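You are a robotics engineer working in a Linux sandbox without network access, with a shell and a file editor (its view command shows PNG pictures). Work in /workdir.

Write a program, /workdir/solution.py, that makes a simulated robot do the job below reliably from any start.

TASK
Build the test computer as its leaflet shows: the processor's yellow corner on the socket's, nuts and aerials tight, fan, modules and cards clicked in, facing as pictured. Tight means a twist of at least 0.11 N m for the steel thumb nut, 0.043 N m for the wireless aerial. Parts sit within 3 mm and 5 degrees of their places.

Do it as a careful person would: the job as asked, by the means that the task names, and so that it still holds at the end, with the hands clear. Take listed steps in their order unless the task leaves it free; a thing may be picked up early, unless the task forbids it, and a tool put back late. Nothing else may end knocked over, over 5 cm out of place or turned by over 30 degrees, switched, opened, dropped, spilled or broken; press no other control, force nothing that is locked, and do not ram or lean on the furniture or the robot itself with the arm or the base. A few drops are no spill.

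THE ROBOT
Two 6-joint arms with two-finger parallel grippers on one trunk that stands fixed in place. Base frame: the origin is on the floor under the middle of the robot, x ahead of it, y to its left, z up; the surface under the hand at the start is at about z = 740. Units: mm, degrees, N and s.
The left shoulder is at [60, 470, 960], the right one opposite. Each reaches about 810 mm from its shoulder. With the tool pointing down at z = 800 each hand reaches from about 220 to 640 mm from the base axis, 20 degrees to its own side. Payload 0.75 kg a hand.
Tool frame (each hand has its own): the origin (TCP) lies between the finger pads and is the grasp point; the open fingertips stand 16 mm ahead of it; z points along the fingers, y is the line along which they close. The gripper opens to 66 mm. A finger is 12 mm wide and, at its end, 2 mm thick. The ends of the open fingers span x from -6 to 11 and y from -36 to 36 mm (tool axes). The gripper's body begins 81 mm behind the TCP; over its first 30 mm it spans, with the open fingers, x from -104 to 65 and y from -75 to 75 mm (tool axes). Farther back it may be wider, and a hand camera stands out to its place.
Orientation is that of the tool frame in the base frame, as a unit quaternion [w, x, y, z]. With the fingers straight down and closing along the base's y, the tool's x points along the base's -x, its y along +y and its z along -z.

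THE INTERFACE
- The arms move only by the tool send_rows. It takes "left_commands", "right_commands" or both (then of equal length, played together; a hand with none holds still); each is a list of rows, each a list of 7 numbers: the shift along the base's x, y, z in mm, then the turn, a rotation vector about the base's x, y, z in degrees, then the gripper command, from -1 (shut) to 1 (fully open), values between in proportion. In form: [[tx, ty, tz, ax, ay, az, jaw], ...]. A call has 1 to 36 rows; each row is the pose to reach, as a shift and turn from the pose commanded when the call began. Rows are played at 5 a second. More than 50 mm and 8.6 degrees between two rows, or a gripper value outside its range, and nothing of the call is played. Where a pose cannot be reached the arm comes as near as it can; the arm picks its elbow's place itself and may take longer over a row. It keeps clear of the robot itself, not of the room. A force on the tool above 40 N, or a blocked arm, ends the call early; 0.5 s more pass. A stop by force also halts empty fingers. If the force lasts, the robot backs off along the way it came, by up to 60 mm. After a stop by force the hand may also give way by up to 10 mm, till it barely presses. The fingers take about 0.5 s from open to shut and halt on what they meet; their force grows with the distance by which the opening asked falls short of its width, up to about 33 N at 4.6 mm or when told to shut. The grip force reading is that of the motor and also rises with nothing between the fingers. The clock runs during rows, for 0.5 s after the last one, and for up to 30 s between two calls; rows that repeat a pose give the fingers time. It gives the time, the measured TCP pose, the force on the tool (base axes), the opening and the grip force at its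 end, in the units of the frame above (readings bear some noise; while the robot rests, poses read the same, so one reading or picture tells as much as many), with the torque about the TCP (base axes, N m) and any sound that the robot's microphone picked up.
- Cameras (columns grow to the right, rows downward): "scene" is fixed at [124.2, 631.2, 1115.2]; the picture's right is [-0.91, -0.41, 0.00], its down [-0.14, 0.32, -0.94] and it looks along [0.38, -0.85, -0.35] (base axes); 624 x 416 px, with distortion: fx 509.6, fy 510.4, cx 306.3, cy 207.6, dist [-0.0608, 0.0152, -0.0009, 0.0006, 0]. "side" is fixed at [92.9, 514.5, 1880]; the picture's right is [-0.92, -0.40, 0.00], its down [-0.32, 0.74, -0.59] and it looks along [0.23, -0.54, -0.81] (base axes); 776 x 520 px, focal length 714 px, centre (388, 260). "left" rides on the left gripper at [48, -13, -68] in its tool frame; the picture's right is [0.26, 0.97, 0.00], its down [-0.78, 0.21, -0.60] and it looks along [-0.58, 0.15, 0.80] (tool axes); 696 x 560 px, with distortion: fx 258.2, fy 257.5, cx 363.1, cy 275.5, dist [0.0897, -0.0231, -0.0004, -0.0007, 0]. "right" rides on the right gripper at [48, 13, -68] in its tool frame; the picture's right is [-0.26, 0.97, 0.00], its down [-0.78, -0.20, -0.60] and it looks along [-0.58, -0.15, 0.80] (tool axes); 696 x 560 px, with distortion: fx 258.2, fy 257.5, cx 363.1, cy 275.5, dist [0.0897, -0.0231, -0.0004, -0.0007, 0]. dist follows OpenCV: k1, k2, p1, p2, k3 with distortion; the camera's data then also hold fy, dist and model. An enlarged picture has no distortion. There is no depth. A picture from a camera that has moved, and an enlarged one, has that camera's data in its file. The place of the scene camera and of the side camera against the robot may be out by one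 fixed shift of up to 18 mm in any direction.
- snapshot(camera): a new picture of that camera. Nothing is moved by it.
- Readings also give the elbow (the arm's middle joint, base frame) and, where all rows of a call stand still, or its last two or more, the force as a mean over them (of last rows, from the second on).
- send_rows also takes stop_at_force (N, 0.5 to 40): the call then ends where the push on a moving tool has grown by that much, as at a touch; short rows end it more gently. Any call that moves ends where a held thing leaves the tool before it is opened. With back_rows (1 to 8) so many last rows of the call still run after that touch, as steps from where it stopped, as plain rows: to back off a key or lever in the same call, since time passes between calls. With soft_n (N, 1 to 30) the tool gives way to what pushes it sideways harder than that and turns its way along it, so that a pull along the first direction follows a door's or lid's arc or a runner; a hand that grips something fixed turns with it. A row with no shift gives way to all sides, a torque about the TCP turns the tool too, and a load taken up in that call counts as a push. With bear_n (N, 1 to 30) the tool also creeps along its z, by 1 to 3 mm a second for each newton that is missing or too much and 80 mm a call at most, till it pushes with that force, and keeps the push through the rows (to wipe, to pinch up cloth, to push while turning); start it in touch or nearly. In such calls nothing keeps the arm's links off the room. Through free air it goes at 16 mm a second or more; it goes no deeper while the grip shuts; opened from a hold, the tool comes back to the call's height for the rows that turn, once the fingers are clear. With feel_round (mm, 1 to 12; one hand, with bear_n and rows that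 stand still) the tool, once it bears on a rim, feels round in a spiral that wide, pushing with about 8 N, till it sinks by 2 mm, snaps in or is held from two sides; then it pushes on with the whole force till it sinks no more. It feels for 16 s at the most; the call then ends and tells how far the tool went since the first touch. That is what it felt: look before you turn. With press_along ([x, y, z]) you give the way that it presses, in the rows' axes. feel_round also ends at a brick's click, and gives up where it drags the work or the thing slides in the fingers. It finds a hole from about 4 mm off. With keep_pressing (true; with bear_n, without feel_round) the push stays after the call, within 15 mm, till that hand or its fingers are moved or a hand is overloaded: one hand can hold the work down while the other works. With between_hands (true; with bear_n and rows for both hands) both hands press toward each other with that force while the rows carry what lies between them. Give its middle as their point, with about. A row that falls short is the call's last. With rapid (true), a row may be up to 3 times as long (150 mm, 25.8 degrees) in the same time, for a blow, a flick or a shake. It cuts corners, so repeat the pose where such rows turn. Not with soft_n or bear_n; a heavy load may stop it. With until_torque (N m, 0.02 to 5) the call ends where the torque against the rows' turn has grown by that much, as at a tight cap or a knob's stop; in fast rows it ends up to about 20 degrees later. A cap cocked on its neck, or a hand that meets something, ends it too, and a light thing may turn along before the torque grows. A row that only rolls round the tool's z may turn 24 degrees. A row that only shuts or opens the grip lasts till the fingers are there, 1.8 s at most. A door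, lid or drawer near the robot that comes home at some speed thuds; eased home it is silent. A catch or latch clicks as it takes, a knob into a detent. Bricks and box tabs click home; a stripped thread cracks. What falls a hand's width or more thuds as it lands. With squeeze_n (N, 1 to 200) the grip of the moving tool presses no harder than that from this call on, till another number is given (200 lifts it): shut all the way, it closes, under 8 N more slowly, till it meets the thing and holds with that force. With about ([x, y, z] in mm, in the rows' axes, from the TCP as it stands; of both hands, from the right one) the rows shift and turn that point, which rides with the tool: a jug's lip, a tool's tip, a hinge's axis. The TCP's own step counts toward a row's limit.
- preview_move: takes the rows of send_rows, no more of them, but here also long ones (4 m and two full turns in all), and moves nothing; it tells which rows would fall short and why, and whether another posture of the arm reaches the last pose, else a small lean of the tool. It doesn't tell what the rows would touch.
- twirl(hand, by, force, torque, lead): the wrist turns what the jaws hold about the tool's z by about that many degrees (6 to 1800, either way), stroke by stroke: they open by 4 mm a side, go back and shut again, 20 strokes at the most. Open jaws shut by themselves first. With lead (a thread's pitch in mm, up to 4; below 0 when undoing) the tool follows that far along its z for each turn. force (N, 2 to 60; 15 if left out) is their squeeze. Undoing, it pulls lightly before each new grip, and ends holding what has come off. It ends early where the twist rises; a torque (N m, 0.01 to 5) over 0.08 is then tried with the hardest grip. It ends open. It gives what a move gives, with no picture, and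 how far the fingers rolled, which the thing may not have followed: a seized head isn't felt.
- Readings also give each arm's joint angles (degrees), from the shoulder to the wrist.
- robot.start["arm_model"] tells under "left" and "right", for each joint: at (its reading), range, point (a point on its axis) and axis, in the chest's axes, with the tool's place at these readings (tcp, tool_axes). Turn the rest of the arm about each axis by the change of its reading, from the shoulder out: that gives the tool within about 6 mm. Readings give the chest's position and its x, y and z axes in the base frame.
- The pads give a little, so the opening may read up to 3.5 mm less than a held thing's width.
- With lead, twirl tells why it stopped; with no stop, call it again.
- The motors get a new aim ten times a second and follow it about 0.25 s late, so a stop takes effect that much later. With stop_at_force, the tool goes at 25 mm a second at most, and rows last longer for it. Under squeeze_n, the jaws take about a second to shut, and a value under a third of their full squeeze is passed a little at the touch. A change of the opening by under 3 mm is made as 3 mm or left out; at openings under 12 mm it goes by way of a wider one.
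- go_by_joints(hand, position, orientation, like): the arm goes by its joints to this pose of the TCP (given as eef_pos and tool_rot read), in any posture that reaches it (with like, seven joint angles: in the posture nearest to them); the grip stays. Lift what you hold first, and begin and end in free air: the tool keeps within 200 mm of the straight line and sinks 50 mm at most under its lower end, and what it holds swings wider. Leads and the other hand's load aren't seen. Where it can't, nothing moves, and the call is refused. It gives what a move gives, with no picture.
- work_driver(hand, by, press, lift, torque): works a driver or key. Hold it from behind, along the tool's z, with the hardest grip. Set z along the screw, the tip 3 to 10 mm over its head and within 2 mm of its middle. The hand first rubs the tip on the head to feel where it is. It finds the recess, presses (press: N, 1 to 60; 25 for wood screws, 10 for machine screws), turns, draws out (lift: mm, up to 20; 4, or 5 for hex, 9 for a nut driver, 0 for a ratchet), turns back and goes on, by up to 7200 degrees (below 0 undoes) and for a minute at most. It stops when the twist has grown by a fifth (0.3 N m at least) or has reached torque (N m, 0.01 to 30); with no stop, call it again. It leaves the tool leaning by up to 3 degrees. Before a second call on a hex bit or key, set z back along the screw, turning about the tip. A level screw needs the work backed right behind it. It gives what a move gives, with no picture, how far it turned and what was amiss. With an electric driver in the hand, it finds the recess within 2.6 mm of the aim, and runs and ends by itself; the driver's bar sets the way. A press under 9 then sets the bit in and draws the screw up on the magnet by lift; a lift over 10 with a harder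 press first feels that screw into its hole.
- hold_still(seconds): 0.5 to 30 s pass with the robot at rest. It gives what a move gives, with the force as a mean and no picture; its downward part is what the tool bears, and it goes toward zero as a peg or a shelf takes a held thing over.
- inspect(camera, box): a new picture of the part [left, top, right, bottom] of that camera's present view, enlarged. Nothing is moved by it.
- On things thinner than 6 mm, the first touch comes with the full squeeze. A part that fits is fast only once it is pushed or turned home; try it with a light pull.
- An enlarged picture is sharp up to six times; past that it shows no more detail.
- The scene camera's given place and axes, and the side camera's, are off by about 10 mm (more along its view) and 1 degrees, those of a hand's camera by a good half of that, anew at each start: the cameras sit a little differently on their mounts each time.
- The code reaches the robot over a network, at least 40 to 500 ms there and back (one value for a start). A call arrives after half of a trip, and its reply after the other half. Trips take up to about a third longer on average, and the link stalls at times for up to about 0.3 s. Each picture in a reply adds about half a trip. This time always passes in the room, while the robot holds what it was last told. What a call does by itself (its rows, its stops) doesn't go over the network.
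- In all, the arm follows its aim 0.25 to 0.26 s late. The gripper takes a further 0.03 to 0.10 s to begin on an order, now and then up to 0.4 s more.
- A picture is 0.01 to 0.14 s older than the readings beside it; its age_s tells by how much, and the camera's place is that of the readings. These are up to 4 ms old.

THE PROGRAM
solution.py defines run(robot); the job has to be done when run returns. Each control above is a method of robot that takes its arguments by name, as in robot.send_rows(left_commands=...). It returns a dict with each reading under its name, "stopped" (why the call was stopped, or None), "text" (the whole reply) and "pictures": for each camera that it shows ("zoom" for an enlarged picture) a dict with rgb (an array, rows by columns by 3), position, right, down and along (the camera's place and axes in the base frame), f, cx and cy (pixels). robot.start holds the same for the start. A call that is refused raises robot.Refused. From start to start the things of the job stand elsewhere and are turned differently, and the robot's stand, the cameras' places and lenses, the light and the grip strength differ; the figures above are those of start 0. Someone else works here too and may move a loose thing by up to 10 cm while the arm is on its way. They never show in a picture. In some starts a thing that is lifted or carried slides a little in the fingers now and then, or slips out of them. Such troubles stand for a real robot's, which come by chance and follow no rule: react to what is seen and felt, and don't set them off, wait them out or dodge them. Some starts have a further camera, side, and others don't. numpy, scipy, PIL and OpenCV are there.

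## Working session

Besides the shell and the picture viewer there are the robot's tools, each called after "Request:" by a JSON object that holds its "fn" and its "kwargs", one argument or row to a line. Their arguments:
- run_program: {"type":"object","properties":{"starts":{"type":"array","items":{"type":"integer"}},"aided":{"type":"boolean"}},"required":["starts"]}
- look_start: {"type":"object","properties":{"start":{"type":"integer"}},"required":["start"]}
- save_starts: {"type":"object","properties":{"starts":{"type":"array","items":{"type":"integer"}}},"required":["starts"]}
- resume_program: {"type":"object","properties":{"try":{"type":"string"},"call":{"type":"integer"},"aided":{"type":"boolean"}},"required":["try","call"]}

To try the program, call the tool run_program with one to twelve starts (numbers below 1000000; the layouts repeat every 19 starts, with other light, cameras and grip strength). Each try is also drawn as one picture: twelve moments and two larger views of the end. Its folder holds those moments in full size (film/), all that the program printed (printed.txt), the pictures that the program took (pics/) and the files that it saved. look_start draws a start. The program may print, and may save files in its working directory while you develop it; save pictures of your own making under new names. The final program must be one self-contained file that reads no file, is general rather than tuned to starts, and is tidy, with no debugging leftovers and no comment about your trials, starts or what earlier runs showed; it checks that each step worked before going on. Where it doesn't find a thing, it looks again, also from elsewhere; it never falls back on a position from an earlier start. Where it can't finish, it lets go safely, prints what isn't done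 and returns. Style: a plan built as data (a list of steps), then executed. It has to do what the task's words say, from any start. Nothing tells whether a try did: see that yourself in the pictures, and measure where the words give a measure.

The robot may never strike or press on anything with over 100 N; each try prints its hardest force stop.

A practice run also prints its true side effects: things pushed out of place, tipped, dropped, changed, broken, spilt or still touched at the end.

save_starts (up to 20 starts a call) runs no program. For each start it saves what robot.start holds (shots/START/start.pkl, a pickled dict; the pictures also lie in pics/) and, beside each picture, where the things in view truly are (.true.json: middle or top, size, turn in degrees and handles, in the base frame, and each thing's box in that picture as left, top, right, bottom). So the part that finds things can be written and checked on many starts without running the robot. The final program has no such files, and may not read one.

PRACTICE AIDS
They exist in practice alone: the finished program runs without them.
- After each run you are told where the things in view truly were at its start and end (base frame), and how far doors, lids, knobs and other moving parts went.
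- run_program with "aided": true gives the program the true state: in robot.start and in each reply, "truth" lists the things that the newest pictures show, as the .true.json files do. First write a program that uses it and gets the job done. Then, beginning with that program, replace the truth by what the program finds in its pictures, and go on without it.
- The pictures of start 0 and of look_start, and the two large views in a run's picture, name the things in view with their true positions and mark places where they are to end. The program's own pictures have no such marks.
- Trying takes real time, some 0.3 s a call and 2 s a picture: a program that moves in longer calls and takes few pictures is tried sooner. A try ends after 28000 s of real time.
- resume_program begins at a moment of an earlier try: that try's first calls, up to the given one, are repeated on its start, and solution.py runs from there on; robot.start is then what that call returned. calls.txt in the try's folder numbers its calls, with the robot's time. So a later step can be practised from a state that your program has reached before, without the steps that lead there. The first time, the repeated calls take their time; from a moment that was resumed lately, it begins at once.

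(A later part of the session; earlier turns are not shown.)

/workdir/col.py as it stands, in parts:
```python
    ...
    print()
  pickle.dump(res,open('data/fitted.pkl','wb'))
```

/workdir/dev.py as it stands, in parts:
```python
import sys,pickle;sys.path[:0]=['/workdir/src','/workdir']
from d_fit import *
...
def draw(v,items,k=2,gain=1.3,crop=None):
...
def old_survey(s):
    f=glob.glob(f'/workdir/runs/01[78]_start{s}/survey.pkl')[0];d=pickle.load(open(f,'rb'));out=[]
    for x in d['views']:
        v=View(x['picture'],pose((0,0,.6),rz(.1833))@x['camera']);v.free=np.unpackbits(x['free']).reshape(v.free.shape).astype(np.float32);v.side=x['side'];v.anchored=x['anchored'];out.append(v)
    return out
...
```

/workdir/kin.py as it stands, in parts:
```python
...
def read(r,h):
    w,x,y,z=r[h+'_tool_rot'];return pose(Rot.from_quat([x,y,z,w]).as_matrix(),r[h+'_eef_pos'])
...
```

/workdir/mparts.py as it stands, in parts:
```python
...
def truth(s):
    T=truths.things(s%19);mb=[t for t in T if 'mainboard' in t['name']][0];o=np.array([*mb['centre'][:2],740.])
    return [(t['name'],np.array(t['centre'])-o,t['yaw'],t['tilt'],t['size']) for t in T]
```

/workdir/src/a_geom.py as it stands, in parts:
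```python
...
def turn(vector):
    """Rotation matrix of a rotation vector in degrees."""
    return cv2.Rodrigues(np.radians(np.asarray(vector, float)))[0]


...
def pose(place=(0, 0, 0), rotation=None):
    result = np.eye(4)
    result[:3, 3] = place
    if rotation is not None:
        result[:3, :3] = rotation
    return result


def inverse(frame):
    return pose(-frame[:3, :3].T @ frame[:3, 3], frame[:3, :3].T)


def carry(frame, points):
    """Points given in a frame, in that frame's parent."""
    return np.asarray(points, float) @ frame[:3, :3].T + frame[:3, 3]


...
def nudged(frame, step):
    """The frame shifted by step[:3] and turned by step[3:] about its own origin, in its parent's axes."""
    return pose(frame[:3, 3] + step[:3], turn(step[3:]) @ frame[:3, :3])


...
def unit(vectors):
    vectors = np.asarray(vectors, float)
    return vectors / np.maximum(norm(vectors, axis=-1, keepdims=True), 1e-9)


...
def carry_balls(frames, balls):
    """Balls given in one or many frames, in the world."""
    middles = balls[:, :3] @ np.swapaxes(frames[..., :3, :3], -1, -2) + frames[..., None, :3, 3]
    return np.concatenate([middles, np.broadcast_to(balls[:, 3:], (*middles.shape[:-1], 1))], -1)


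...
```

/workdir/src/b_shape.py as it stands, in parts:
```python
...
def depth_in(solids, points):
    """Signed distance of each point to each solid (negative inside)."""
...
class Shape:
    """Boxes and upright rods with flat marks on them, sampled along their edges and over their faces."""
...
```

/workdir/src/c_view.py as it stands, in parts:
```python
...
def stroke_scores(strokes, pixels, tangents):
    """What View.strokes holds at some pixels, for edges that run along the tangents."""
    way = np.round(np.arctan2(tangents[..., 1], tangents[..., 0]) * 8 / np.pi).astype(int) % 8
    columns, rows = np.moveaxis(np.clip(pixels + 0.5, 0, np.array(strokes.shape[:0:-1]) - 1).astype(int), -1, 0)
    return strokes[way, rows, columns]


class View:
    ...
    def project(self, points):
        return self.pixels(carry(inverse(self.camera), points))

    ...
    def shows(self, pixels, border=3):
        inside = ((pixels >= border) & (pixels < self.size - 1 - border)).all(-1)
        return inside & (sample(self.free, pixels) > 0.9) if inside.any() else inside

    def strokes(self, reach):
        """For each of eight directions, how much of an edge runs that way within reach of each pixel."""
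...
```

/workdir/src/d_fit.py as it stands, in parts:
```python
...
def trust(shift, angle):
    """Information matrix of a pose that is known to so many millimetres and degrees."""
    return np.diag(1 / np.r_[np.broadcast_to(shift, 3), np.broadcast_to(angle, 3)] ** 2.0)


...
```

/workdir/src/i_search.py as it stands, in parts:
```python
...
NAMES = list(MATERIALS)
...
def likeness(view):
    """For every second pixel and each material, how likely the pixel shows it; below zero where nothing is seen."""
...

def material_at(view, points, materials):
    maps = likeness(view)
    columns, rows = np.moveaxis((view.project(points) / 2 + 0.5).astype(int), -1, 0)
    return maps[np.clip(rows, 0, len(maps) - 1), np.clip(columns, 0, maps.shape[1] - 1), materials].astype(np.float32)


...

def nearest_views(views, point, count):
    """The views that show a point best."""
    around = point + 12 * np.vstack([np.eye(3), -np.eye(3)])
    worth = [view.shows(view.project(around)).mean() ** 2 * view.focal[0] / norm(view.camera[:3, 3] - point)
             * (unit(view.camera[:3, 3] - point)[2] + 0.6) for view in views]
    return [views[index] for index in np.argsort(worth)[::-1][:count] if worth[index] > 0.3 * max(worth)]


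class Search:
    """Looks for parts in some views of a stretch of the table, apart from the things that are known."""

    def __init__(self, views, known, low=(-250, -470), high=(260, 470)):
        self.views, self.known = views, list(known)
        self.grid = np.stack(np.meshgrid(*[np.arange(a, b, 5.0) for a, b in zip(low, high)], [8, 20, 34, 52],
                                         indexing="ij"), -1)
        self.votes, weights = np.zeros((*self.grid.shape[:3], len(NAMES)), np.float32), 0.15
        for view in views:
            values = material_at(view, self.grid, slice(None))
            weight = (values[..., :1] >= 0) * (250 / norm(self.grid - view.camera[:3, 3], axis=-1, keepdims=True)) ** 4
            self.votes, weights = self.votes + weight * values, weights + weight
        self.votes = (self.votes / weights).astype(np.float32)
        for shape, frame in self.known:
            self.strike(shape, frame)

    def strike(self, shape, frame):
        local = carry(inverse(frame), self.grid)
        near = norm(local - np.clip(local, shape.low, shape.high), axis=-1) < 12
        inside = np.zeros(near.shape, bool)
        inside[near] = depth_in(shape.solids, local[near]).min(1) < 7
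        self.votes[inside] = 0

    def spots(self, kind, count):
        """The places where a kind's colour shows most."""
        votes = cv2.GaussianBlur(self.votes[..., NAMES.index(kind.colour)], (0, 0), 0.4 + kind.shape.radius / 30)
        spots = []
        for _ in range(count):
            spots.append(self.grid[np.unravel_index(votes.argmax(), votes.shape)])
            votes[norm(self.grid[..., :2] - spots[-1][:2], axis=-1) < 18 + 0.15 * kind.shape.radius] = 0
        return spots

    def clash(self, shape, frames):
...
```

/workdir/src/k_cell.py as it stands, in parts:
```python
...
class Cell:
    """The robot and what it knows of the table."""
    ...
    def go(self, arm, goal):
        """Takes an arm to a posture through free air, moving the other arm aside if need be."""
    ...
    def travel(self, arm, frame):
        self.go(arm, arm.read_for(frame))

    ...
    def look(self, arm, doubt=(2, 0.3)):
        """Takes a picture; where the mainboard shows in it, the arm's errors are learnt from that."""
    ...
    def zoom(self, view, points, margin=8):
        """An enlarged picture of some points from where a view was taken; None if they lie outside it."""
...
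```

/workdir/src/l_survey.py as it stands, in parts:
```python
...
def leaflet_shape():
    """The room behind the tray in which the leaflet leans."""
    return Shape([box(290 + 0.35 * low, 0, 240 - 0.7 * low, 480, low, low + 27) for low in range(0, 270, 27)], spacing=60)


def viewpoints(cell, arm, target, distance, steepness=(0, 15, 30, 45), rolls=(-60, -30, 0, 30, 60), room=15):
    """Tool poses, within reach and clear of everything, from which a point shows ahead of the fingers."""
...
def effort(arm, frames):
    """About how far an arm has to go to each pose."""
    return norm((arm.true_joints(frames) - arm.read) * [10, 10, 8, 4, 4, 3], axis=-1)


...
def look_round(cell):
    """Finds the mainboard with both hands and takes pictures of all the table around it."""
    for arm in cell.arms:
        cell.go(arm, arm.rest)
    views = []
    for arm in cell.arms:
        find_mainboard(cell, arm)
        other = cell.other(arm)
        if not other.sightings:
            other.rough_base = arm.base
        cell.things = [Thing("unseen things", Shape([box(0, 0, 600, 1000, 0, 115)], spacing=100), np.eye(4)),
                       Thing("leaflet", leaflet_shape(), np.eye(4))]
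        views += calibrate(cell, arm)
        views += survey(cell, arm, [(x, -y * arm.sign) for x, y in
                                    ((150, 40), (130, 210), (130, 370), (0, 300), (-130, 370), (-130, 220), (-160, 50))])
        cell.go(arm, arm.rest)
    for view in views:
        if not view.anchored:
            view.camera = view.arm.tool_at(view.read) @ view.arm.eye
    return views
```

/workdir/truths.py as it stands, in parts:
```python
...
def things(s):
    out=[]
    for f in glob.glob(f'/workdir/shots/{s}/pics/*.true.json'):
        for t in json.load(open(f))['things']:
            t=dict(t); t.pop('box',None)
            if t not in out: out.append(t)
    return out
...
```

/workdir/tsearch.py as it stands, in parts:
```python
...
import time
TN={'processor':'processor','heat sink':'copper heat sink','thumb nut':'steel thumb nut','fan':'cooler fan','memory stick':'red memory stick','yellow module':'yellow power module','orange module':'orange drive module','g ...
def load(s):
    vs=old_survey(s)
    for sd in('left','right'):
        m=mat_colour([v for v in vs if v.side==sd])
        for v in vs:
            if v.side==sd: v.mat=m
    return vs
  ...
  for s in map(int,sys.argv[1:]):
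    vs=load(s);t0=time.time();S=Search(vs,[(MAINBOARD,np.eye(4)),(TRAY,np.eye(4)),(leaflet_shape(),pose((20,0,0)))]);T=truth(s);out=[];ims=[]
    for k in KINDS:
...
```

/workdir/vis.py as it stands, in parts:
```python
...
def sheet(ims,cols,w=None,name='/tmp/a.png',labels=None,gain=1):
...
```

View /tmp/a.png

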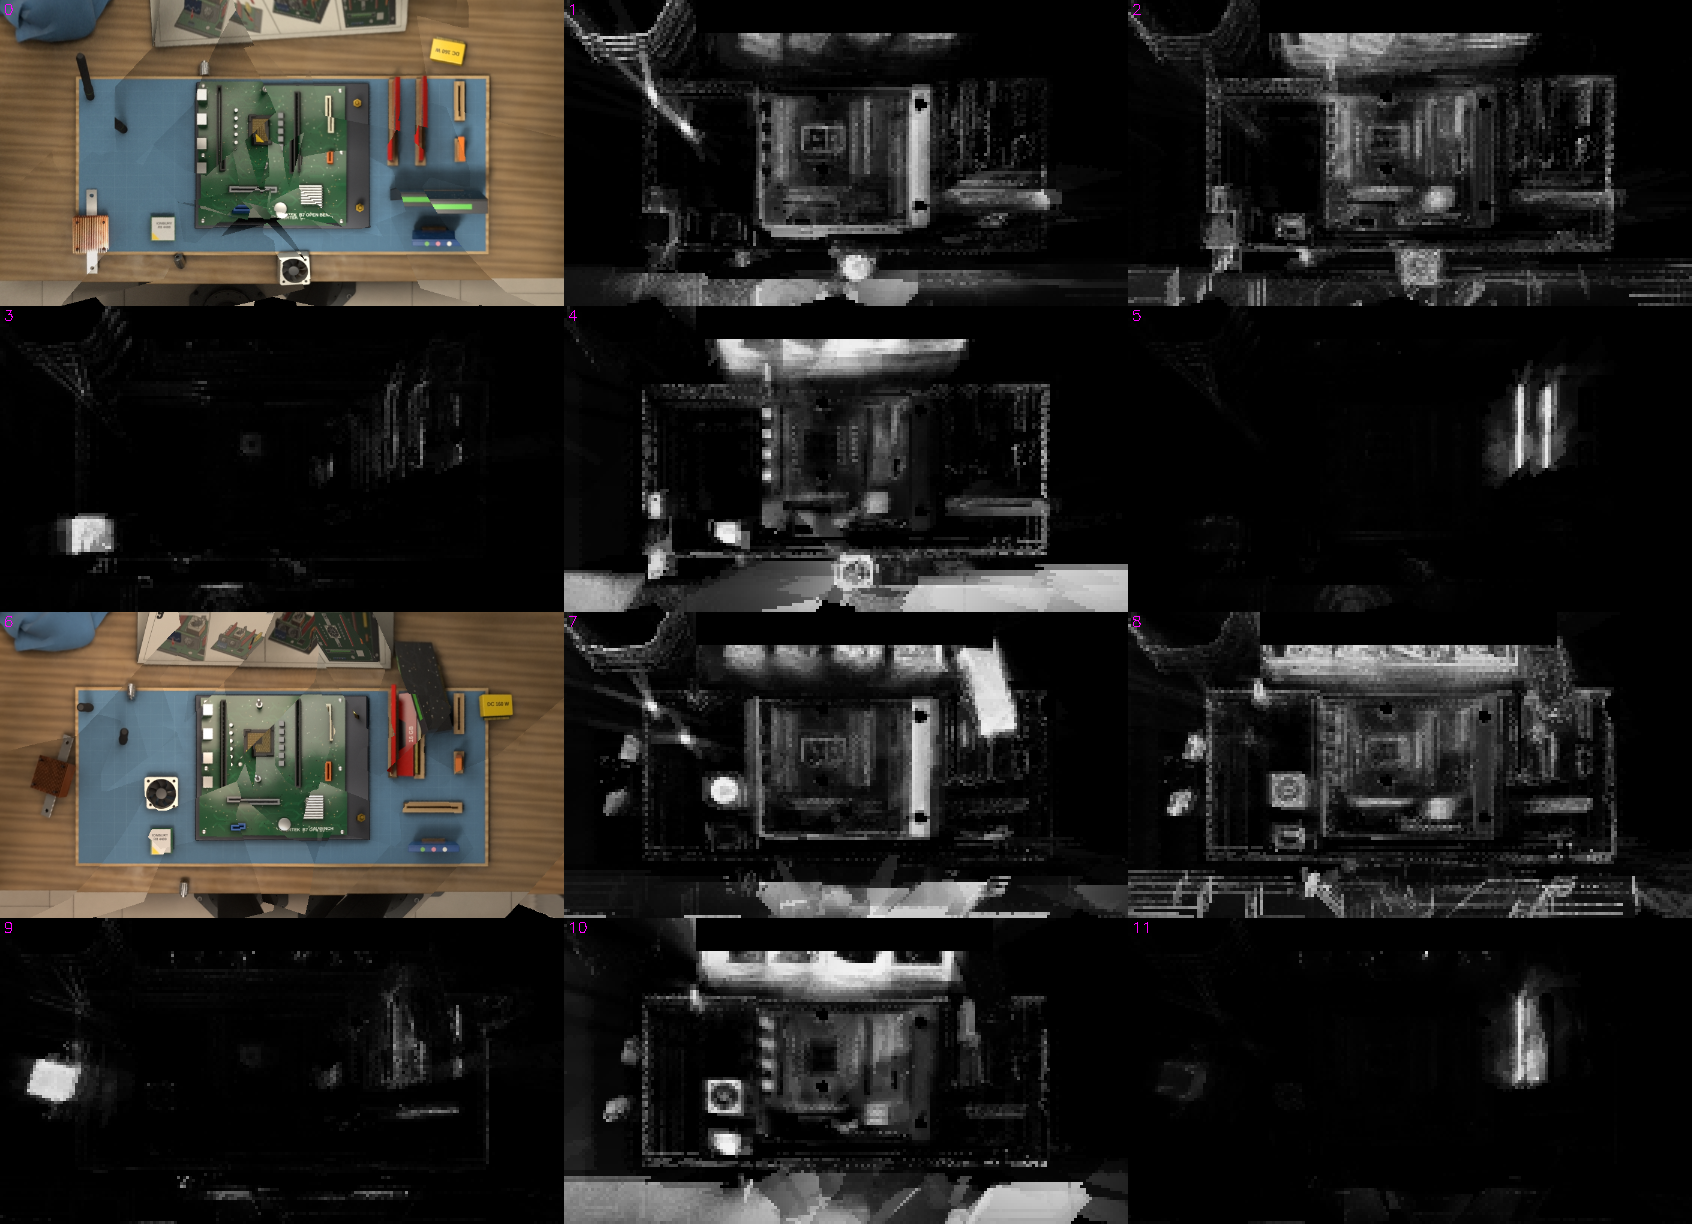

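```bash
cd /workdir && ./py - <<'E'
s=open('src/i_search.py').read()
a=s.index('def material_at(')
s=s[:a]+'''def nearest_views(views, point, count):
    """The views that show a point best."""
    around = point + 12 * np.vstack([np.eye(3), -np.eye(3)])
    worth = [view.shows(view.project(around)).mean() ** 2 * view.focal[0] / norm(view.camera[:3, 3] - point)
             * (unit(view.camera[:3, 3] - point)[2] + 0.6) for view in views]
    return [views[index] for index in np.argsort(worth)[::-1][:count] if worth[index] > 0.3 * max(worth)]


def pick_some(count, total):
    return np.random.default_rng(0).permutation(total)[:count]


class Search:
    """Looks for parts in some views of a stretch of the table, apart from the things that are known."""

    def __init__(self, views, known, veiled, low=(-215, -470), high=(260, 470)):
        self.views, self.known, self.strokes = views, list(known), {}
        self.veils = {view: likeness(view)[..., 0] < 0 for view in views}
        for shape, frame in veiled:
            self.veil(shape, frame)
        self.grid = np.stack(np.meshgrid(*[np.arange(a, b, 5.0) for a, b in zip(low, high)], [8, 20, 34, 52],
                                         indexing="ij"), -1)
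        self.votes, weights = np.zeros((*self.grid.shape[:3], len(NAMES)), np.float32), 0.25
        for view in views:
            values, seen = self.materials(view, self.grid, slice(None))
            weight = seen[..., None] * (250 / norm(self.grid - view.camera[:3, 3], axis=-1, keepdims=True)) ** 4
            self.votes, weights = self.votes + weight * values, weights + weight
        self.votes = (self.votes / weights).astype(np.float32)
        for shape, frame in self.known:
            self.strike(shape, frame)

    def veil(self, shape, frame):
        """Takes no more notice of the colours where a thing shows."""
        for view, veil in self.veils.items():
            local = carry(inverse(view.camera) @ frame, shape.skin)
            local = local[local[:, 2] > 0.35 * norm(local, axis=1)]
            if len(local) > 2:
                cv2.fillConvexPoly(veil.view(np.uint8), cv2.convexHull((view.pixels(local) / 2).astype(np.int32)), 1)

    def strike(self, shape, frame):
        local = carry(inverse(frame), self.grid)
        near = norm(local - np.clip(local, shape.low, shape.high), axis=-1) < 12
        inside = np.zeros(near.shape, bool)
        inside[near] = depth_in(shape.solids, local[near]).min(1) < 5
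        self.votes[inside] = 0

    def take(self, shape, frame):
        self.known.append((shape, frame))
        self.veil(shape, frame)
        self.strike(shape, frame)

    def materials(self, view, points, which):
        veil = self.veils[view]
        columns, rows = np.moveaxis((view.project(points) / 2 + 0.5).astype(int), -1, 0)
        rows, columns = np.clip(rows, 0, len(veil) - 1), np.clip(columns, 0, veil.shape[1] - 1)
        return likeness(view)[rows, columns, which].astype(np.float32), ~veil[rows, columns]

    def colour_score(self, shape, frames, views, count):
        """How well the colours in the views suit a shape at each of many poses, from 0 to 1."""
        some = np.nonzero(shape.colours != "")[0]
        some = some[pick_some(count, len(some))]
        which = [NAMES.index(colour) for colour in shape.colours[some]]
        turned = np.swapaxes(frames[:, :3, :3], 1, 2)
        points, normals = shape.points[some] @ turned + frames[:, None, :3, 3], shape.normals[some] @ turned
        total, weights = 0, np.full(len(frames), 1e-9)
        for view in views:
            values, seen = self.materials(view, points, which)
            weight = np.maximum((unit(view.camera[:3, 3] - points) * normals).sum(2), 0) * np.where(seen, 1, 0.25)
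            total, weights = total + (weight * np.where(seen, values, 0.15)).sum(1), weights + weight.sum(1)
        return total / weights

    def edge_score(self, shape, frames, views, count):
        """How well the edges in the views suit a shape at each of many poses, from 0 to 1."""
        lines = np.vstack([shape.edges] + [line for line, _ in shape.flanks] * 2)
        radii = np.concatenate([np.zeros(len(shape.edges))] + [np.full(len(line), side * radius) for side in (-1, 1)
                                                               for line, radius in shape.flanks])
        some = pick_some(count, len(lines))
        points, along, one, other = lines[some].transpose(1, 0, 2)[:, None] @ np.swapaxes(frames[:, :3, :3], 1, 2)
        total, weights = 0, np.full(len(frames), 1e-9)
        for view in views:
            if view not in self.strokes:
                self.strokes[view] = view.strokes(2).astype(np.float16)
            ray = view.camera[:3, 3] - points - frames[:, None, :3, 3]
            spots = points + frames[:, None, :3, 3] + radii[some, None] * unit(np.cross(along, ray))
            pixels = view.project(spots)
            weight = (np.maximum((one * ray).sum(2), (other * ray).sum(2)) > 0) | (radii[some] != 0)
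            values = stroke_scores(self.strokes[view], pixels, view.project(spots + along) - pixels)
            total = total + (weight * np.where(view.shows(pixels), values, 0.2)).sum(1)
            weights = weights + weight.sum(1)
        return total / weights

    def clash(self, shape, frames):
        """How deep a shape at each of some poses would stand in the table or in known things."""
        points = carry_balls(frames, shape.balls[pick_some(40, len(shape.balls))])[..., :3]
        depth = np.maximum(-points[..., 2], 0)
        for other, frame in self.known:
            local = carry(inverse(frame), points)
            near = ((local > other.low) & (local < other.high)).all(-1)
            depth[near] = np.maximum(depth[near], -depth_in(other.solids, local[near]).min(1))
        return depth.max(1)

    def score(self, shape, frames, views, count=70):
        return (self.colour_score(shape, frames, views, count) * (0.1 + self.edge_score(shape, frames, views, count))
                / (1 + np.maximum(self.clash(shape, frames) - 2, 0) / 15))

    def spots(self, kind, count):
        """The places where a kind's colour shows most."""
        votes = cv2.GaussianBlur(self.votes[..., NAMES.index(kind.colour)], (0, 0), 0.5 + kind.shape.radius / 60)
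        spots, least = [], 0.35 * votes.max()
        while len(spots) < count and votes.max() > least:
            spots.append(self.grid[np.unravel_index(votes.argmax(), votes.shape)])
            votes[norm(self.grid[..., :2] - spots[-1][:2], axis=-1) < 18 + 0.15 * kind.shape.radius] = 0
        return spots

    def improve(self, shape, frame, views, spread, rounds):
        """Draws poses about one, again and again about the best of them; gives the last score and pose."""
        about, random = pose(-shape.middle), np.random.default_rng(0)
        frame, spread = frame @ inverse(about), np.array(spread, float)
        for _ in range(rounds):
            steps = random.normal(size=(70, 6)) * spread
            tried = np.tile(frame, (len(steps), 1, 1))
            tried[:, :3, 3] += steps[:, :3]
            tried[:, :3, :3] = Rotation.from_rotvec(steps[:, 3:], degrees=True).as_matrix() @ frame[:3, :3]
            worth = self.score(shape, tried @ about, views)
            best = steps[np.argsort(-worth)[:8]]
            frame, spread = nudged(frame, best.mean(0)), 0.4 * spread + 0.6 * best.std(0)
        return self.score(shape, (frame @ about)[None], views, 400)[0], frame @ about

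    def guesses(self, kind, spot):
        """Some poses at rest about a spot that suit the views."""
        shape, views = kind.shape, nearest_views(self.views, spot, 4)
        reach, found = 0.2 * shape.radius, []
        for up in kind.rests if views else []:
            turns = [rz(yaw) @ turn(90 * np.cross(up, UP[0])) for yaw in
                     (range(0, 360, 12) if up not in UP or not kind.round else [0])]
            height = np.abs(up) @ (shape.high - shape.middle)
            frames = np.array([pose((spot[0] + x, spot[1] + y, level + height), rotation) @ pose(-shape.middle)
                               for rotation in turns for level in (3, MAT + 3) for x, y in ((0, 0), *(reach * CORNERS))])
            frame = frames[self.colour_score(shape, frames, views, 60).argmax()]
            found.append(self.improve(shape, frame, views, (reach, reach, 5, 0, 0, 8), 5))
        return found

    def weigh(self, kind, frame, spreads):
        """Fits a part's edges from a pose on; gives how sure the result is, and its pose."""
        shape = kind.shape
        views = nearest_views(self.views, carry(frame, shape.middle), 5)
        others = [(other.solids, place) for other, place in self.known
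                  if norm(carry(place, other.middle) - frame[:3, 3]) < other.radius + shape.radius + 40]
        frame, support, _ = fit(shape, frame, views, spreads, (frame, trust(8, 10)), others)
        colours = self.colour_score(shape, frame[None], views, 600)[0]
        return support * colours ** 0.7 / (1 + max(self.clash(shape, frame[None])[0] - 2.5, 0) / 4), frame

    def find(self, kind, spots=5):
        """How sure the likeliest pose of a part of some kind is, and that pose."""
        def best(found, count):
            return [frame for _, frame in sorted(found, key=lambda one: -one[0])[:count]]
        level = [guess for spot in self.spots(kind, spots) for guess in self.guesses(kind, spot)]
        leaning = [self.improve(kind.shape, frame, nearest_views(self.views, carry(frame, kind.shape.middle), 4),
                                (5, 5, 4, 12, 12, 7), 7) for frame in best(level, 4)]
        fitted = [self.weigh(kind, frame, (2.5, 1.5, 1, 0.7)) for frame in best(level, 2) + best(leaning, 3)]
        return max((self.weigh(kind, frame @ twin, (2, 1.2, 0.7, 0.5)) for frame in best(fitted, 1) for twin in kind.twins),
                   key=lambda found: found[0], default=(0, None))
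'''
open('src/i_search.py','w').write(s)
s=open('tsearch.py').read()
s=s.replace("S=Search(vs,[(MAINBOARD,np.eye(4)),(TRAY,np.eye(4)),(leaflet_shape(),pose((20,0,0)))])","S=Search(vs,[(MAINBOARD,np.eye(4)),(TRAY,np.eye(4))],[(MAINBOARD,np.eye(4)),(FLOOR,np.eye(4)),(LEAF,np.eye(4))])")
s=s.replace("def load","FLOOR=Shape([box(-410,0,400,1600,-1,0)],spacing=25);LEAF=Shape([box(195+.7*z,10,20,430,z,z+27) for z in range(0,270,27)],spacing=25)\ndef load")
open('tsearch.py','w').write(s)
E
(./py tsearch.py 4 5 7 10 & ./py tsearch.py 11 13 15 19; wait); ./py -c "
from mparts import *
for s in range(19): print([ (t[1],t[2]) for t in truth(s) if 'leaf' in t[0]],end=' ')"
```

```text
11 23s yell 0.62 | memo 0.34 | memo 0.35 | soun 0.50 | heat 0.36 | oran 0.46 | grap 0.39 | fan 0.63 | proc 0.57 | aeri 0.38 BAD d=12 tilt 0/0 | aeri 0.26 BAD d=10 tilt 1/0 | thum 0.37 | thum 0.38
13 21s yell 0.44 | memo 0.32 | memo 0.35 | soun 0.44 | heat 0.32 | oran 0.49 | grap 0.28 BAD d=40 tilt 2/0 | fan 0.61 | proc 0.61 | aeri 0.32 BAD d=12 tilt 1/0 | aeri 0.29 BAD d=8 tilt 0/0 | thum 0.35 | thum 0.36
15 24s yell 0.58 | memo 0.41 | memo 0.38 | soun 0.56 | heat 0.26 | oran 0.52 | grap 0.46 | fan 0.44 | proc 0.54 | aeri 0.13 BAD d=57 tilt 91/0 | aeri 0.15 BAD d=504 tilt 91/0 | thum 0.35 | thum 0.32
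19 21s yell 0.73 BAD d=3 tilt 74/70 | memo 0.39 | memo 0.33 | soun 0.62 | heat 0.32 | oran 0.39 | grap 0.55 | fan 0.63 | proc 0.51 | aeri 0.08 BAD d=115 tilt 13/0 | aeri 0.07 BAD d=96 tilt 174/0 | thum 0.39 | thum 0.33 BAD d=1 tilt 76/90
4 24s yell 0.57 | memo 0.40 | memo 0.28 BAD d=7 tilt 85/108 | soun 0.57 | heat 0.30 | oran 0.47 | grap 0.49 | fan 0.59 | proc 0.50 | aeri 0.08 BAD d=464 tilt 3/0 | aeri 0.07 BAD d=509 tilt 106/0 | thum 0.37 | thum 0.21 BAD d=415 tilt 163/90
5 24s yell 0.64 | memo 0.44 | memo 0.25 BAD d=10 tilt 2/0 | soun 0.49 | heat 0.37 | oran 0.55 | grap 0.51 | fan 0.68 | proc 0.56 | aeri 0.11 BAD d=519 tilt 76/0 | aeri 0.10 BAD d=528 tilt 94/0 | thum 0.42 | thum 0.38
7 22s yell 0.55 | memo 0.34 BAD d=3 tilt 10/0 | memo 0.24 BAD d=5 tilt 1/0 | soun 0.54 | heat 0.27 | oran 0.53 BAD d=4 tilt 9/0 | grap 0.07 BAD d=588 tilt 171/0 | fan 0.64 | proc 0.55 | aeri 0.09 BAD d=521 tilt 10/0 | aeri 0.11 BAD d=6 tilt 1/0 | thum 0.37 | thum 0.34
10 21s yell 0.56 | memo 0.43 | memo 0.43 BAD d=5 tilt 1/0 | soun 0.54 | heat 0.40 BAD d=3 tilt 6/7 | oran 0.45 | grap 0.44 | fan 0.66 | proc 0.53 | aeri 0.32 BAD d=4 tilt 1/0 | aeri 0.31 BAD d=4 tilt 1/0 | thum 0.38 | thum 0.37
[(array([311.,   4., 133.]), -99.0)] [] [] [] [(array([270.,  28., 133.]), -91.0)] [(array([306.,   0., 133.]), -87.0)] [] [] [] [] [] [] [] [] [(array([299.,   6., 133.]), -90.0)] [] Traceback (most recent call last):
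  File "<string>", line 3, in <module>
    for s in range(19): print([ (t[1],t[2]) for t in truth(s) if 'leaf' in t[0]],end=' ')
                                                     ~~~~~^^^
  File "/workdir/mparts.py", line 39, in truth
    return [(t['name'],np.array(t['centre'])-o,t['yaw'],t['tilt'],t['size']) for t in T]
                                               ~^^^^^^^
KeyError: 'yaw'
```

```bash
cd /workdir && cat > t.py <<'E'
from tsearch import *
F=pickle.load(open('data/fitted.pkl','rb'));KK=dict(processor=PROCESSOR,sink=SINK,nut=NUT,fan=FAN,memory=MEMORY,yellow=YELLOW,orange=ORANGE,graphics=GRAPHICS,sound=SOUND,aerial=AERIAL)
ims=[]
for s,kk in ((4,'aerial'),(19,'aerial'),(7,'graphics'),(7,'memory')):
    vs=load(s);S=Search(vs,[(MAINBOARD,np.eye(4)),(TRAY,np.eye(4))],[(MAINBOARD,np.eye(4)),(FLOOR,np.eye(4)),(LEAF,np.eye(4))])
    for k,X,_ in F[s]:
        if KINDS.index(KK[k])<KINDS.index(KK[kk]): S.take(KK[k].shape,X)
    K=KK[kk];print(s,[list(p.astype(int).tolist()) for p in S.spots(K,8)])
    for k,X,_ in F[s]:
        if k==kk:
            use=nearest_views(vs,carry(X,K.shape.middle),4);print(X[:3,3],S.colour_score(K.shape,X[None],use,300),S.edge_score(K.shape,X[None],use,300),S.clash(K.shape,X[None]),S.weigh(K,X,(1,.5))[0]);XX=X
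    ims+=[cv2.resize(draw(v,[(K.shape,XX)],k=2,crop=1.5),(400,320)) for v in use]
sheet(ims,4)
E
./py t.py
```

```text
4 [[120, -245, 52], [-35, 195, 34], [145, -235, 52], [95, -260, 52], [170, -225, 52], [75, -280, 52], [70, -250, 20], [105, 325, 20]]
[101.04 320.79  10.78] [0.75] [0.68] [1.28] 0.3311611465248275
[ 45.44 265.35  11.95] [0.8] [0.65] [0.09] 0.38522799339055946
19 [[-40, 195, 34], [-40, -365, 52], [-75, -355, 52], [-65, -380, 34], [-100, -345, 52], [-30, -390, 52], [-135, -335, 52], [-125, -360, 52]]
[100.18 319.69  12.02] [0.78] [0.68] [0.01] 0.4257818456227644
[ 45.23 264.71  11.85] [0.8] [0.71] [0.18] 0.4304379634007355
7 [[-185, -15, 20], [105, 320, 20], [45, 265, 52], [-70, -320, 52], [-65, -200, 52], [-190, -45, 8], [-70, -230, 52], [70, 290, 34]]
[ -65.04 -252.17   14.64] [0.44] [0.57] [0.04] 0.32222451076968023
7 [[20, -185, 34], [25, -230, 34], [95, -230, 34], [100, -185, 34], [70, -185, 34], [65, -230, 34], [-5, -230, 34], [-10, -180, 52]]
[  55.32 -185.13   14.36] [0.57] [0.67] [3.86] 0.291072087874932
[  54.55 -230.66   13.87] [0.57] [0.61] [4.45] 0.28817476384989094
```

View /tmp/a.png

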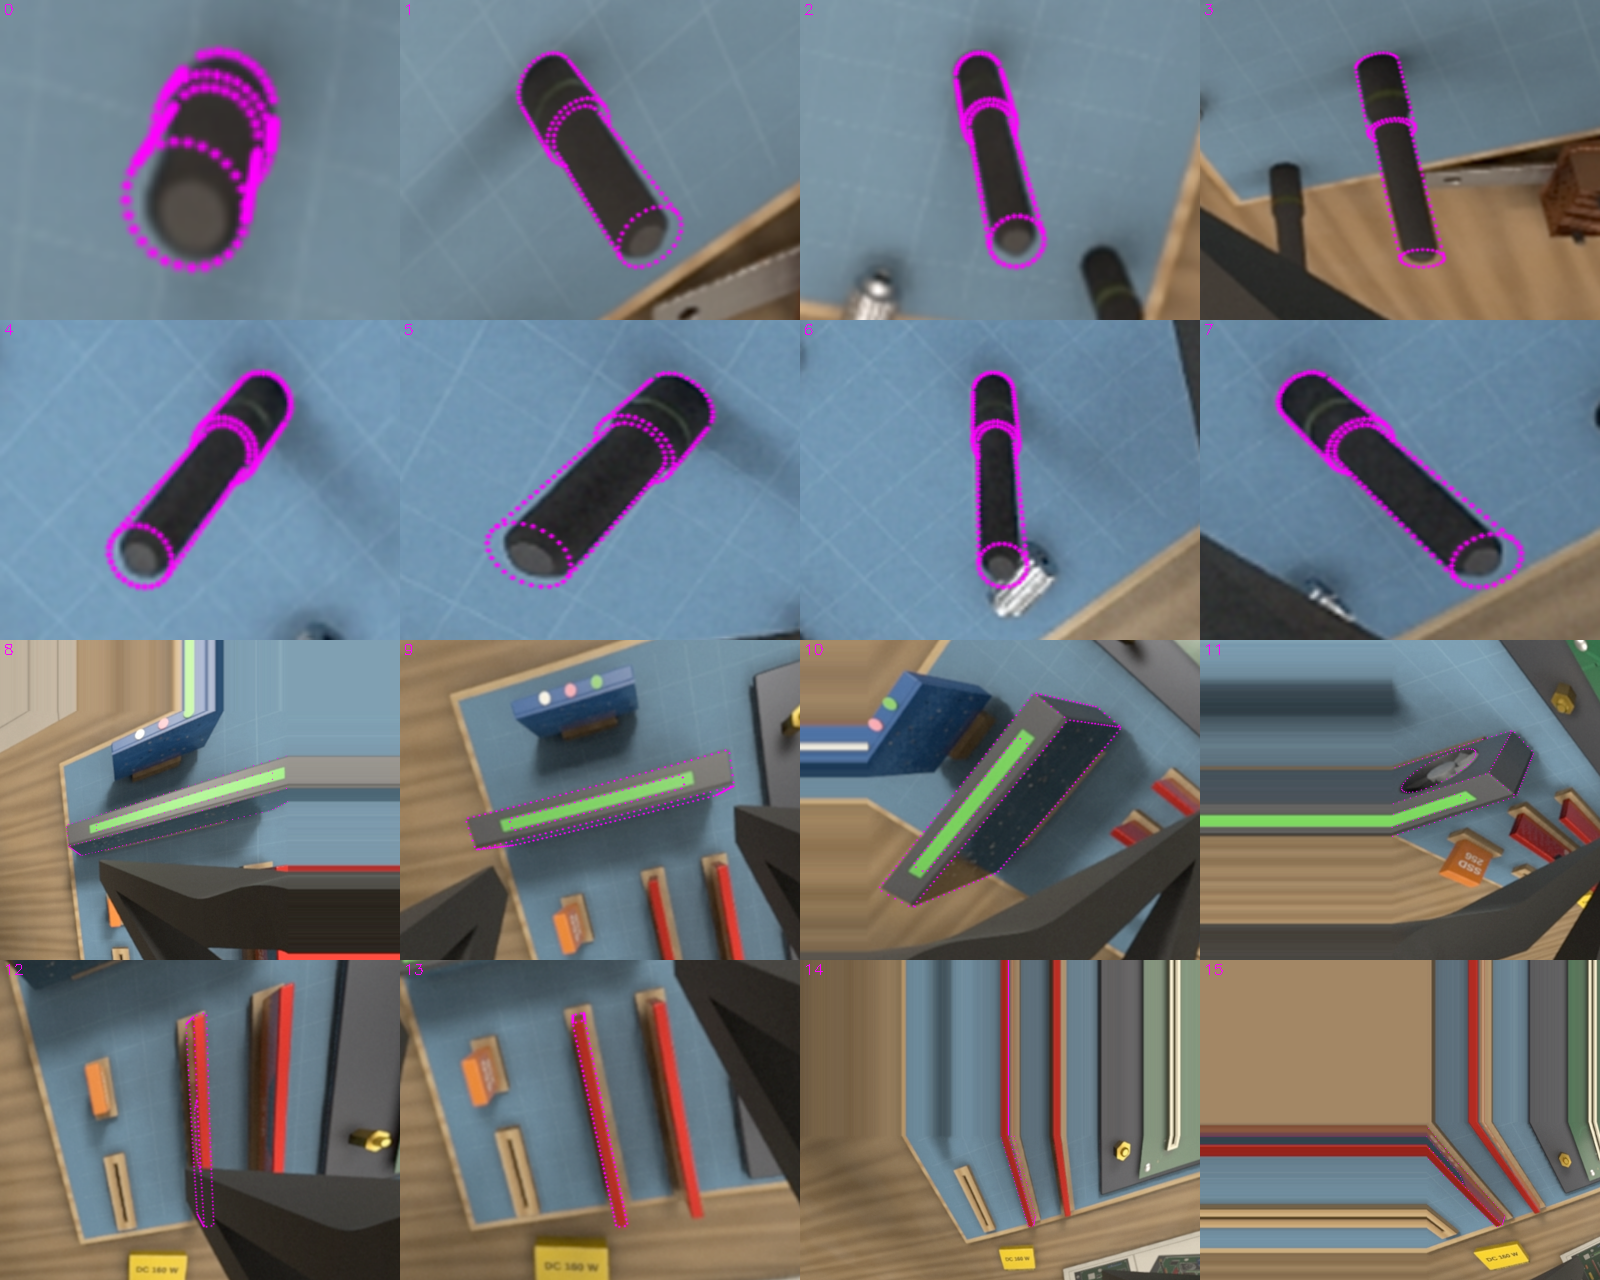

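```bash
cd /workdir && cat > solution.py <<'E'
import sys,pickle,time;sys.path[:0]=['/workdir/src','/workdir']
from l_survey import *
def pack(v): return dict(picture=v.picture,camera=v.camera,free=np.packbits(v.free>.5),side=v.arm.side,anchored=getattr(v,'anchored',0),read=v.read)
def run(robot):
    T=robot.start['truth'];T=T['things'] if isinstance(T,dict) else T
    cell=Cell(robot);vs=look_round(cell)
    pickle.dump(dict(views=[pack(v) for v in vs]),open('survey.pkl','wb'))
    import truths,os
    mb=[t for t in T if 'mainboard' in t['name']][0]['centre']
    s=[s for s in range(19) if all(any(t['name']==u['name'] and norm(np.subtract(t['centre'],u['centre']))<5 for u in truths.things(s)) for t in T if 'nut' in t['name'] or 'main' in t['name'] or 'sink' in t['name'])][0]
    o=np.array([*mb[:2],740.]);out=[]
    targets=[(t['name'],np.array(t['centre'])-o,max(t['size'])/2+6) for t in truths.things(s) if not any(w in t['name'] for w in('board','leaflet','shorts')) and 'yaw' in t]
    targets+=[('board',np.array([x,y,35.]),r) for x,y,r in((36,37,45),(-24,37,20),(96,37,20),(-75,60,55),(30,-84,65),(-85,-127,20),(85,-127,20),(36,-31,70),(36,105,70))]
    for arm in cell.arms:
      for name,c,r in sorted(targets,key=lambda t:np.arctan2(t[1][0],-t[1][1]*arm.sign-150)):
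        if (c[1]>0)!=(arm.side=='left'): continue
        fr=np.concatenate([viewpoints(cell,arm,c,d,(0,20,35,50),room=8).reshape(-1,4,4) for d in(200,240,290)]);seen=[]
        for i in range(4 if name!='board' else 2):
            if not len(fr): break
            eyes=(fr@arm.eye)[:,:3,3];d=unit(eyes-c)
            nov=cdist(d,np.array(seen)).min(1) if seen else 1-d[:,2]
            j=np.argmax(nov-.002*norm(eyes-c,axis=1)-.0002*effort(arm,fr));seen.append(d[j])
            try: cell.travel(arm,fr[j])
            except Setback as e: print(e);continue
            v=cell.look(arm);z=cell.zoom(v,c+r*np.vstack([np.eye(3),-np.eye(3)])*[1,1,.6])
            if z: out.append(dict(name=name,c=c,view=pack(v),zoom=pack(z)))
      cell.go(arm,arm.rest)
    pickle.dump(out,open('close.pkl','wb'));print(s,len(out),round(time.process_time()))
E
```

```text
(no output)
```

Request:
{"fn": "run_program", "kwargs": {
  "starts": [23,24,26,34],
  "aided": true
}}

```text
start 23: the program ran to its end; ended at 696 s after 288 calls; force stops 0; side effects: none; picture: runs/018_start23/film.png
truly, at the start (base frame, mm): processor middle [320.0, 180.0, 765.0], turned -90.0 degrees; copper heat sink middle [426.0, 359.0, 761.0], turned 73.0 degrees; steel thumb nut middle [238.0, 145.0, 747.0], turned -95.0 degrees; steel thumb nut middle [564.0, 230.0, 759.0], turned 84.0 degrees; cooler fan middle [400.0, 180.0, 759.0], turned -90.0 degrees; red memory stick middle [495.0, -205.0, 773.0], turned -90.0 degrees; red memory stick middle [495.0, -232.0, 761.0], turned 90.0 degrees; yellow power module middle [541.0, -377.0, 756.0], turned -90.0 degrees; orange drive module middle [450.0, -315.0, 778.0], turned -90.0 degrees; graphics card middle [569.0, -261.0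, 770.0], turned -166.0 degrees; blue sound card middle [315.0, -272.0, 780.0], turned -90.0 degrees; wireless aerial middle [540.0, 300.0, 803.0], turned -90.0 degrees; wireless aerial middle [485.0, 245.0, 803.0], turned -90.0 degrees; test bench mainboard middle [440.0, -20.0, 774.0], turned -90.0 degrees; computer parts board middle [425.0, -20.0, 751.0], turned -90.0 degrees
truly, at the end (base frame, mm): processor middle [320.0, 180.0, 765.0], turned -90.0 degrees; copper heat sink middle [426.0, 359.0, 761.0], turned 73.0 degrees; steel thumb nut middle [238.0, 145.0, 747.0], turned -95.0 degrees; steel thumb nut middle [564.0, 230.0, 759.0], turned 84.0 degrees; cooler fan middle [400.0, 180.0, 759.0], turned -90.0 degrees; red memory stick middle [495.0, -205.0, 773.0], turned -90.0 degrees; red memory stick middle [495.0, -232.0, 761.0], turned 90.0 degrees; yellow power module middle [541.0, -377.0, 756.0], turned -90.0 degrees; orange drive module middle [450.0, -315.0, 778.0], turned -90.0 degrees; graphics card middle [569.0, -261.0, 770.0], turned -166.0 degrees; blue sound card middle [315.0, -272.0, 780.0], turned -90.0 degrees; wireless aerial middle [540.0, 300.0, 803.0], turned -90.0 degrees; wireless aerial middle [485.0, 245.0, 803.0], turned -90.0 degrees
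no free way for the left arm
4 69 14

start 24: the program ran to its end; ended at 597 s after 287 calls; force stops 0; side effects: none; picture: runs/018_start24/film.png
truly, at the start (base frame, mm): processor middle [320.0, 130.0, 765.0], turned -90.0 degrees; copper heat sink middle [377.0, 319.0, 755.0], turned -86.0 degrees; steel thumb nut middle [324.0, 187.0, 759.0], turned 100.0 degrees; steel thumb nut middle [292.0, -12.0, 759.0], turned -26.0 degrees; cooler fan middle [574.0, 154.0, 759.0], turned 98.0 degrees; red memory stick middle [495.0, -255.0, 773.0], turned -90.0 degrees; red memory stick middle [495.0, -282.0, 762.0], turned 90.0 degrees; yellow power module middle [552.0, -400.0, 760.0], turned -90.0 degrees; orange drive module middle [450.0, -365.0, 778.0], turned -90.0 degrees; graphics card middle [620.0, -310.0, 765.0], turned -11.0 degrees; blue sound card middle [315.0, -322.0, 780.0], turned -90.0 degrees; wireless aerial middle [540.0, 250.0, 803.0], turned -90.0 degrees; wireless aerial middle [485.0, 195.0, 803.0], turned -90.0 degrees; test bench mainboard middle [440.0, -70.0, 774.0], turned -90.0 degrees; computer parts board middle [425.0, -70.0, 751.0], turned -90.0 degrees; test computer leaflet middle [746.0, -70.0, 873.0], turned -87.0 degrees
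truly, at the end (base frame, mm): processor middle [320.0, 130.0, 765.0], turned -90.0 degrees; copper heat sink middle [377.0, 319.0, 755.0], turned -86.0 degrees; steel thumb nut middle [324.0, 187.0, 759.0], turned 100.0 degrees; steel thumb nut middle [292.0, -12.0, 759.0], turned -26.0 degrees; cooler fan middle [574.0, 154.0, 759.0], turned 98.0 degrees; red memory stick middle [495.0, -255.0, 773.0], turned -90.0 degrees; red memory stick middle [495.0, -282.0, 762.0], turned 90.0 degrees; yellow power module middle [552.0, -400.0, 760.0], turned -90.0 degrees; orange drive module middle [450.0, -365.0, 778.0], turned -90.0 degrees; graphics card middle [620.0, -310.0, 765.0], turned -11.0 degrees; blue sound card middle [315.0, -322.0, 780.0], turned -90.0 degrees; wireless aerial middle [540.0, 250.0, 803.0], turned -90.0 degrees; wireless aerial middle [485.0, 195.0, 803.0], turned -90.0 degrees
no free way for the left arm
5 69 14

start 26: the program ran to its end; ended at 583 s after 290 calls; force stops 0; side effects: none; picture: runs/018_start26/film.png
truly, at the start (base frame, mm): processor middle [370.0, 130.0, 765.0], turned -90.0 degrees; copper heat sink middle [365.0, 247.0, 767.0], turned -90.0 degrees; steel thumb nut middle [637.0, 60.0, 747.0], turned 91.0 degrees; steel thumb nut middle [314.0, 101.0, 752.0], turned -180.0 degrees; cooler fan middle [304.0, -90.0, 754.0], turned -176.0 degrees; red memory stick middle [545.0, -255.0, 773.0], turned -90.0 degrees; red memory stick middle [545.0, -300.0, 773.0], turned -90.0 degrees; yellow power module middle [667.0, -346.0, 747.0], turned -11.0 degrees; orange drive module middle [500.0, -365.0, 778.0], turned -90.0 degrees; graphics card middle [425.0, -322.0, 787.0], turned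 -90.0 degrees; blue sound card middle [365.0, -322.0, 780.0], turned -90.0 degrees; wireless aerial middle [590.0, 250.0, 803.0], turned -90.0 degrees; wireless aerial middle [535.0, 195.0, 803.0], turned -90.0 degrees; test bench mainboard middle [490.0, -70.0, 774.0], turned -90.0 degrees; computer parts board middle [475.0, -70.0, 751.0], turned -90.0 degrees
truly, at the end (base frame, mm): processor middle [370.0, 130.0, 765.0], turned -90.0 degrees; copper heat sink middle [365.0, 247.0, 767.0], turned -90.0 degrees; steel thumb nut middle [637.0, 60.0, 747.0], turned 91.0 degrees; steel thumb nut middle [314.0, 101.0, 752.0], turned -180.0 degrees; cooler fan middle [304.0, -90.0, 754.0], turned -176.0 degrees; red memory stick middle [545.0, -255.0, 773.0], turned -90.0 degrees; red memory stick middle [545.0, -300.0, 773.0], turned -90.0 degrees; yellow power module middle [667.0, -346.0, 747.0], turned -11.0 degrees; orange drive module middle [500.0, -365.0, 778.0], turned -90.0 degrees; graphics card middle [425.0, -322.0, 787.0], turned -90.0 degrees; blue sound card middle [365.0, -322.0, 780.0], turned -90.0 degrees; wireless aerial middle [590.0, 250.0, 803.0], turned -90.0 degrees; wireless aerial middle [535.0, 195.0, 803.0], turned -90.0 degrees
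7 70 18

start 34: the program ran to its end; ended at 661 s after 291 calls; force stops 0; side effects: none; picture: runs/018_start34/film.png
truly, at the start (base frame, mm): processor middle [320.0, 180.0, 765.0], turned -90.0 degrees; copper heat sink middle [365.0, 275.0, 767.0], turned -90.0 degrees; steel thumb nut middle [322.0, 337.0, 748.0], turned -21.0 degrees; steel thumb nut middle [608.0, 271.0, 748.0], turned -151.0 degrees; cooler fan middle [542.0, 370.0, 747.0], turned -72.0 degrees; red memory stick middle [495.0, -205.0, 773.0], turned -90.0 degrees; red memory stick middle [496.0, -249.0, 773.0], turned -90.0 degrees; yellow power module middle [581.0, -359.0, 757.0], turned 0.0 degrees; orange drive module middle [486.0, -290.0, 756.0], turned 178.0 degrees; graphics card middle [402.0, -271.0, 770.0], turned -70.0 degrees; blue sound card middle [315.0, -272.0, 780.0], turned -90.0 degrees; wireless aerial middle [540.0, 300.0, 803.0], turned -90.0 degrees; wireless aerial middle [485.0, 245.0, 803.0], turned -90.0 degrees; test bench mainboard middle [440.0, -20.0, 774.0], turned -90.0 degrees; computer parts board middle [425.0, -20.0, 751.0], turned -90.0 degrees
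truly, at the end (base frame, mm): processor middle [320.0, 180.0, 765.0], turned -90.0 degrees; copper heat sink middle [365.0, 275.0, 767.0], turned -90.0 degrees; steel thumb nut middle [322.0, 337.0, 748.0], turned -21.0 degrees; steel thumb nut middle [608.0, 271.0, 748.0], turned -151.0 degrees; cooler fan middle [542.0, 370.0, 747.0], turned -72.0 degrees; red memory stick middle [495.0, -205.0, 773.0], turned -90.0 degrees; red memory stick middle [496.0, -249.0, 773.0], turned -90.0 degrees; yellow power module middle [581.0, -359.0, 757.0], turned 0.0 degrees; orange drive module middle [486.0, -290.0, 756.0], turned 178.0 degrees; graphics card middle [402.0, -271.0, 770.0], turned -70.0 degrees; blue sound card middle [315.0, -272.0, 780.0], turned -90.0 degrees; wireless aerial middle [540.0, 300.0, 803.0], turned -90.0 degrees; wireless aerial middle [485.0, 245.0, 803.0], turned -90.0 degrees
15 70 15
```

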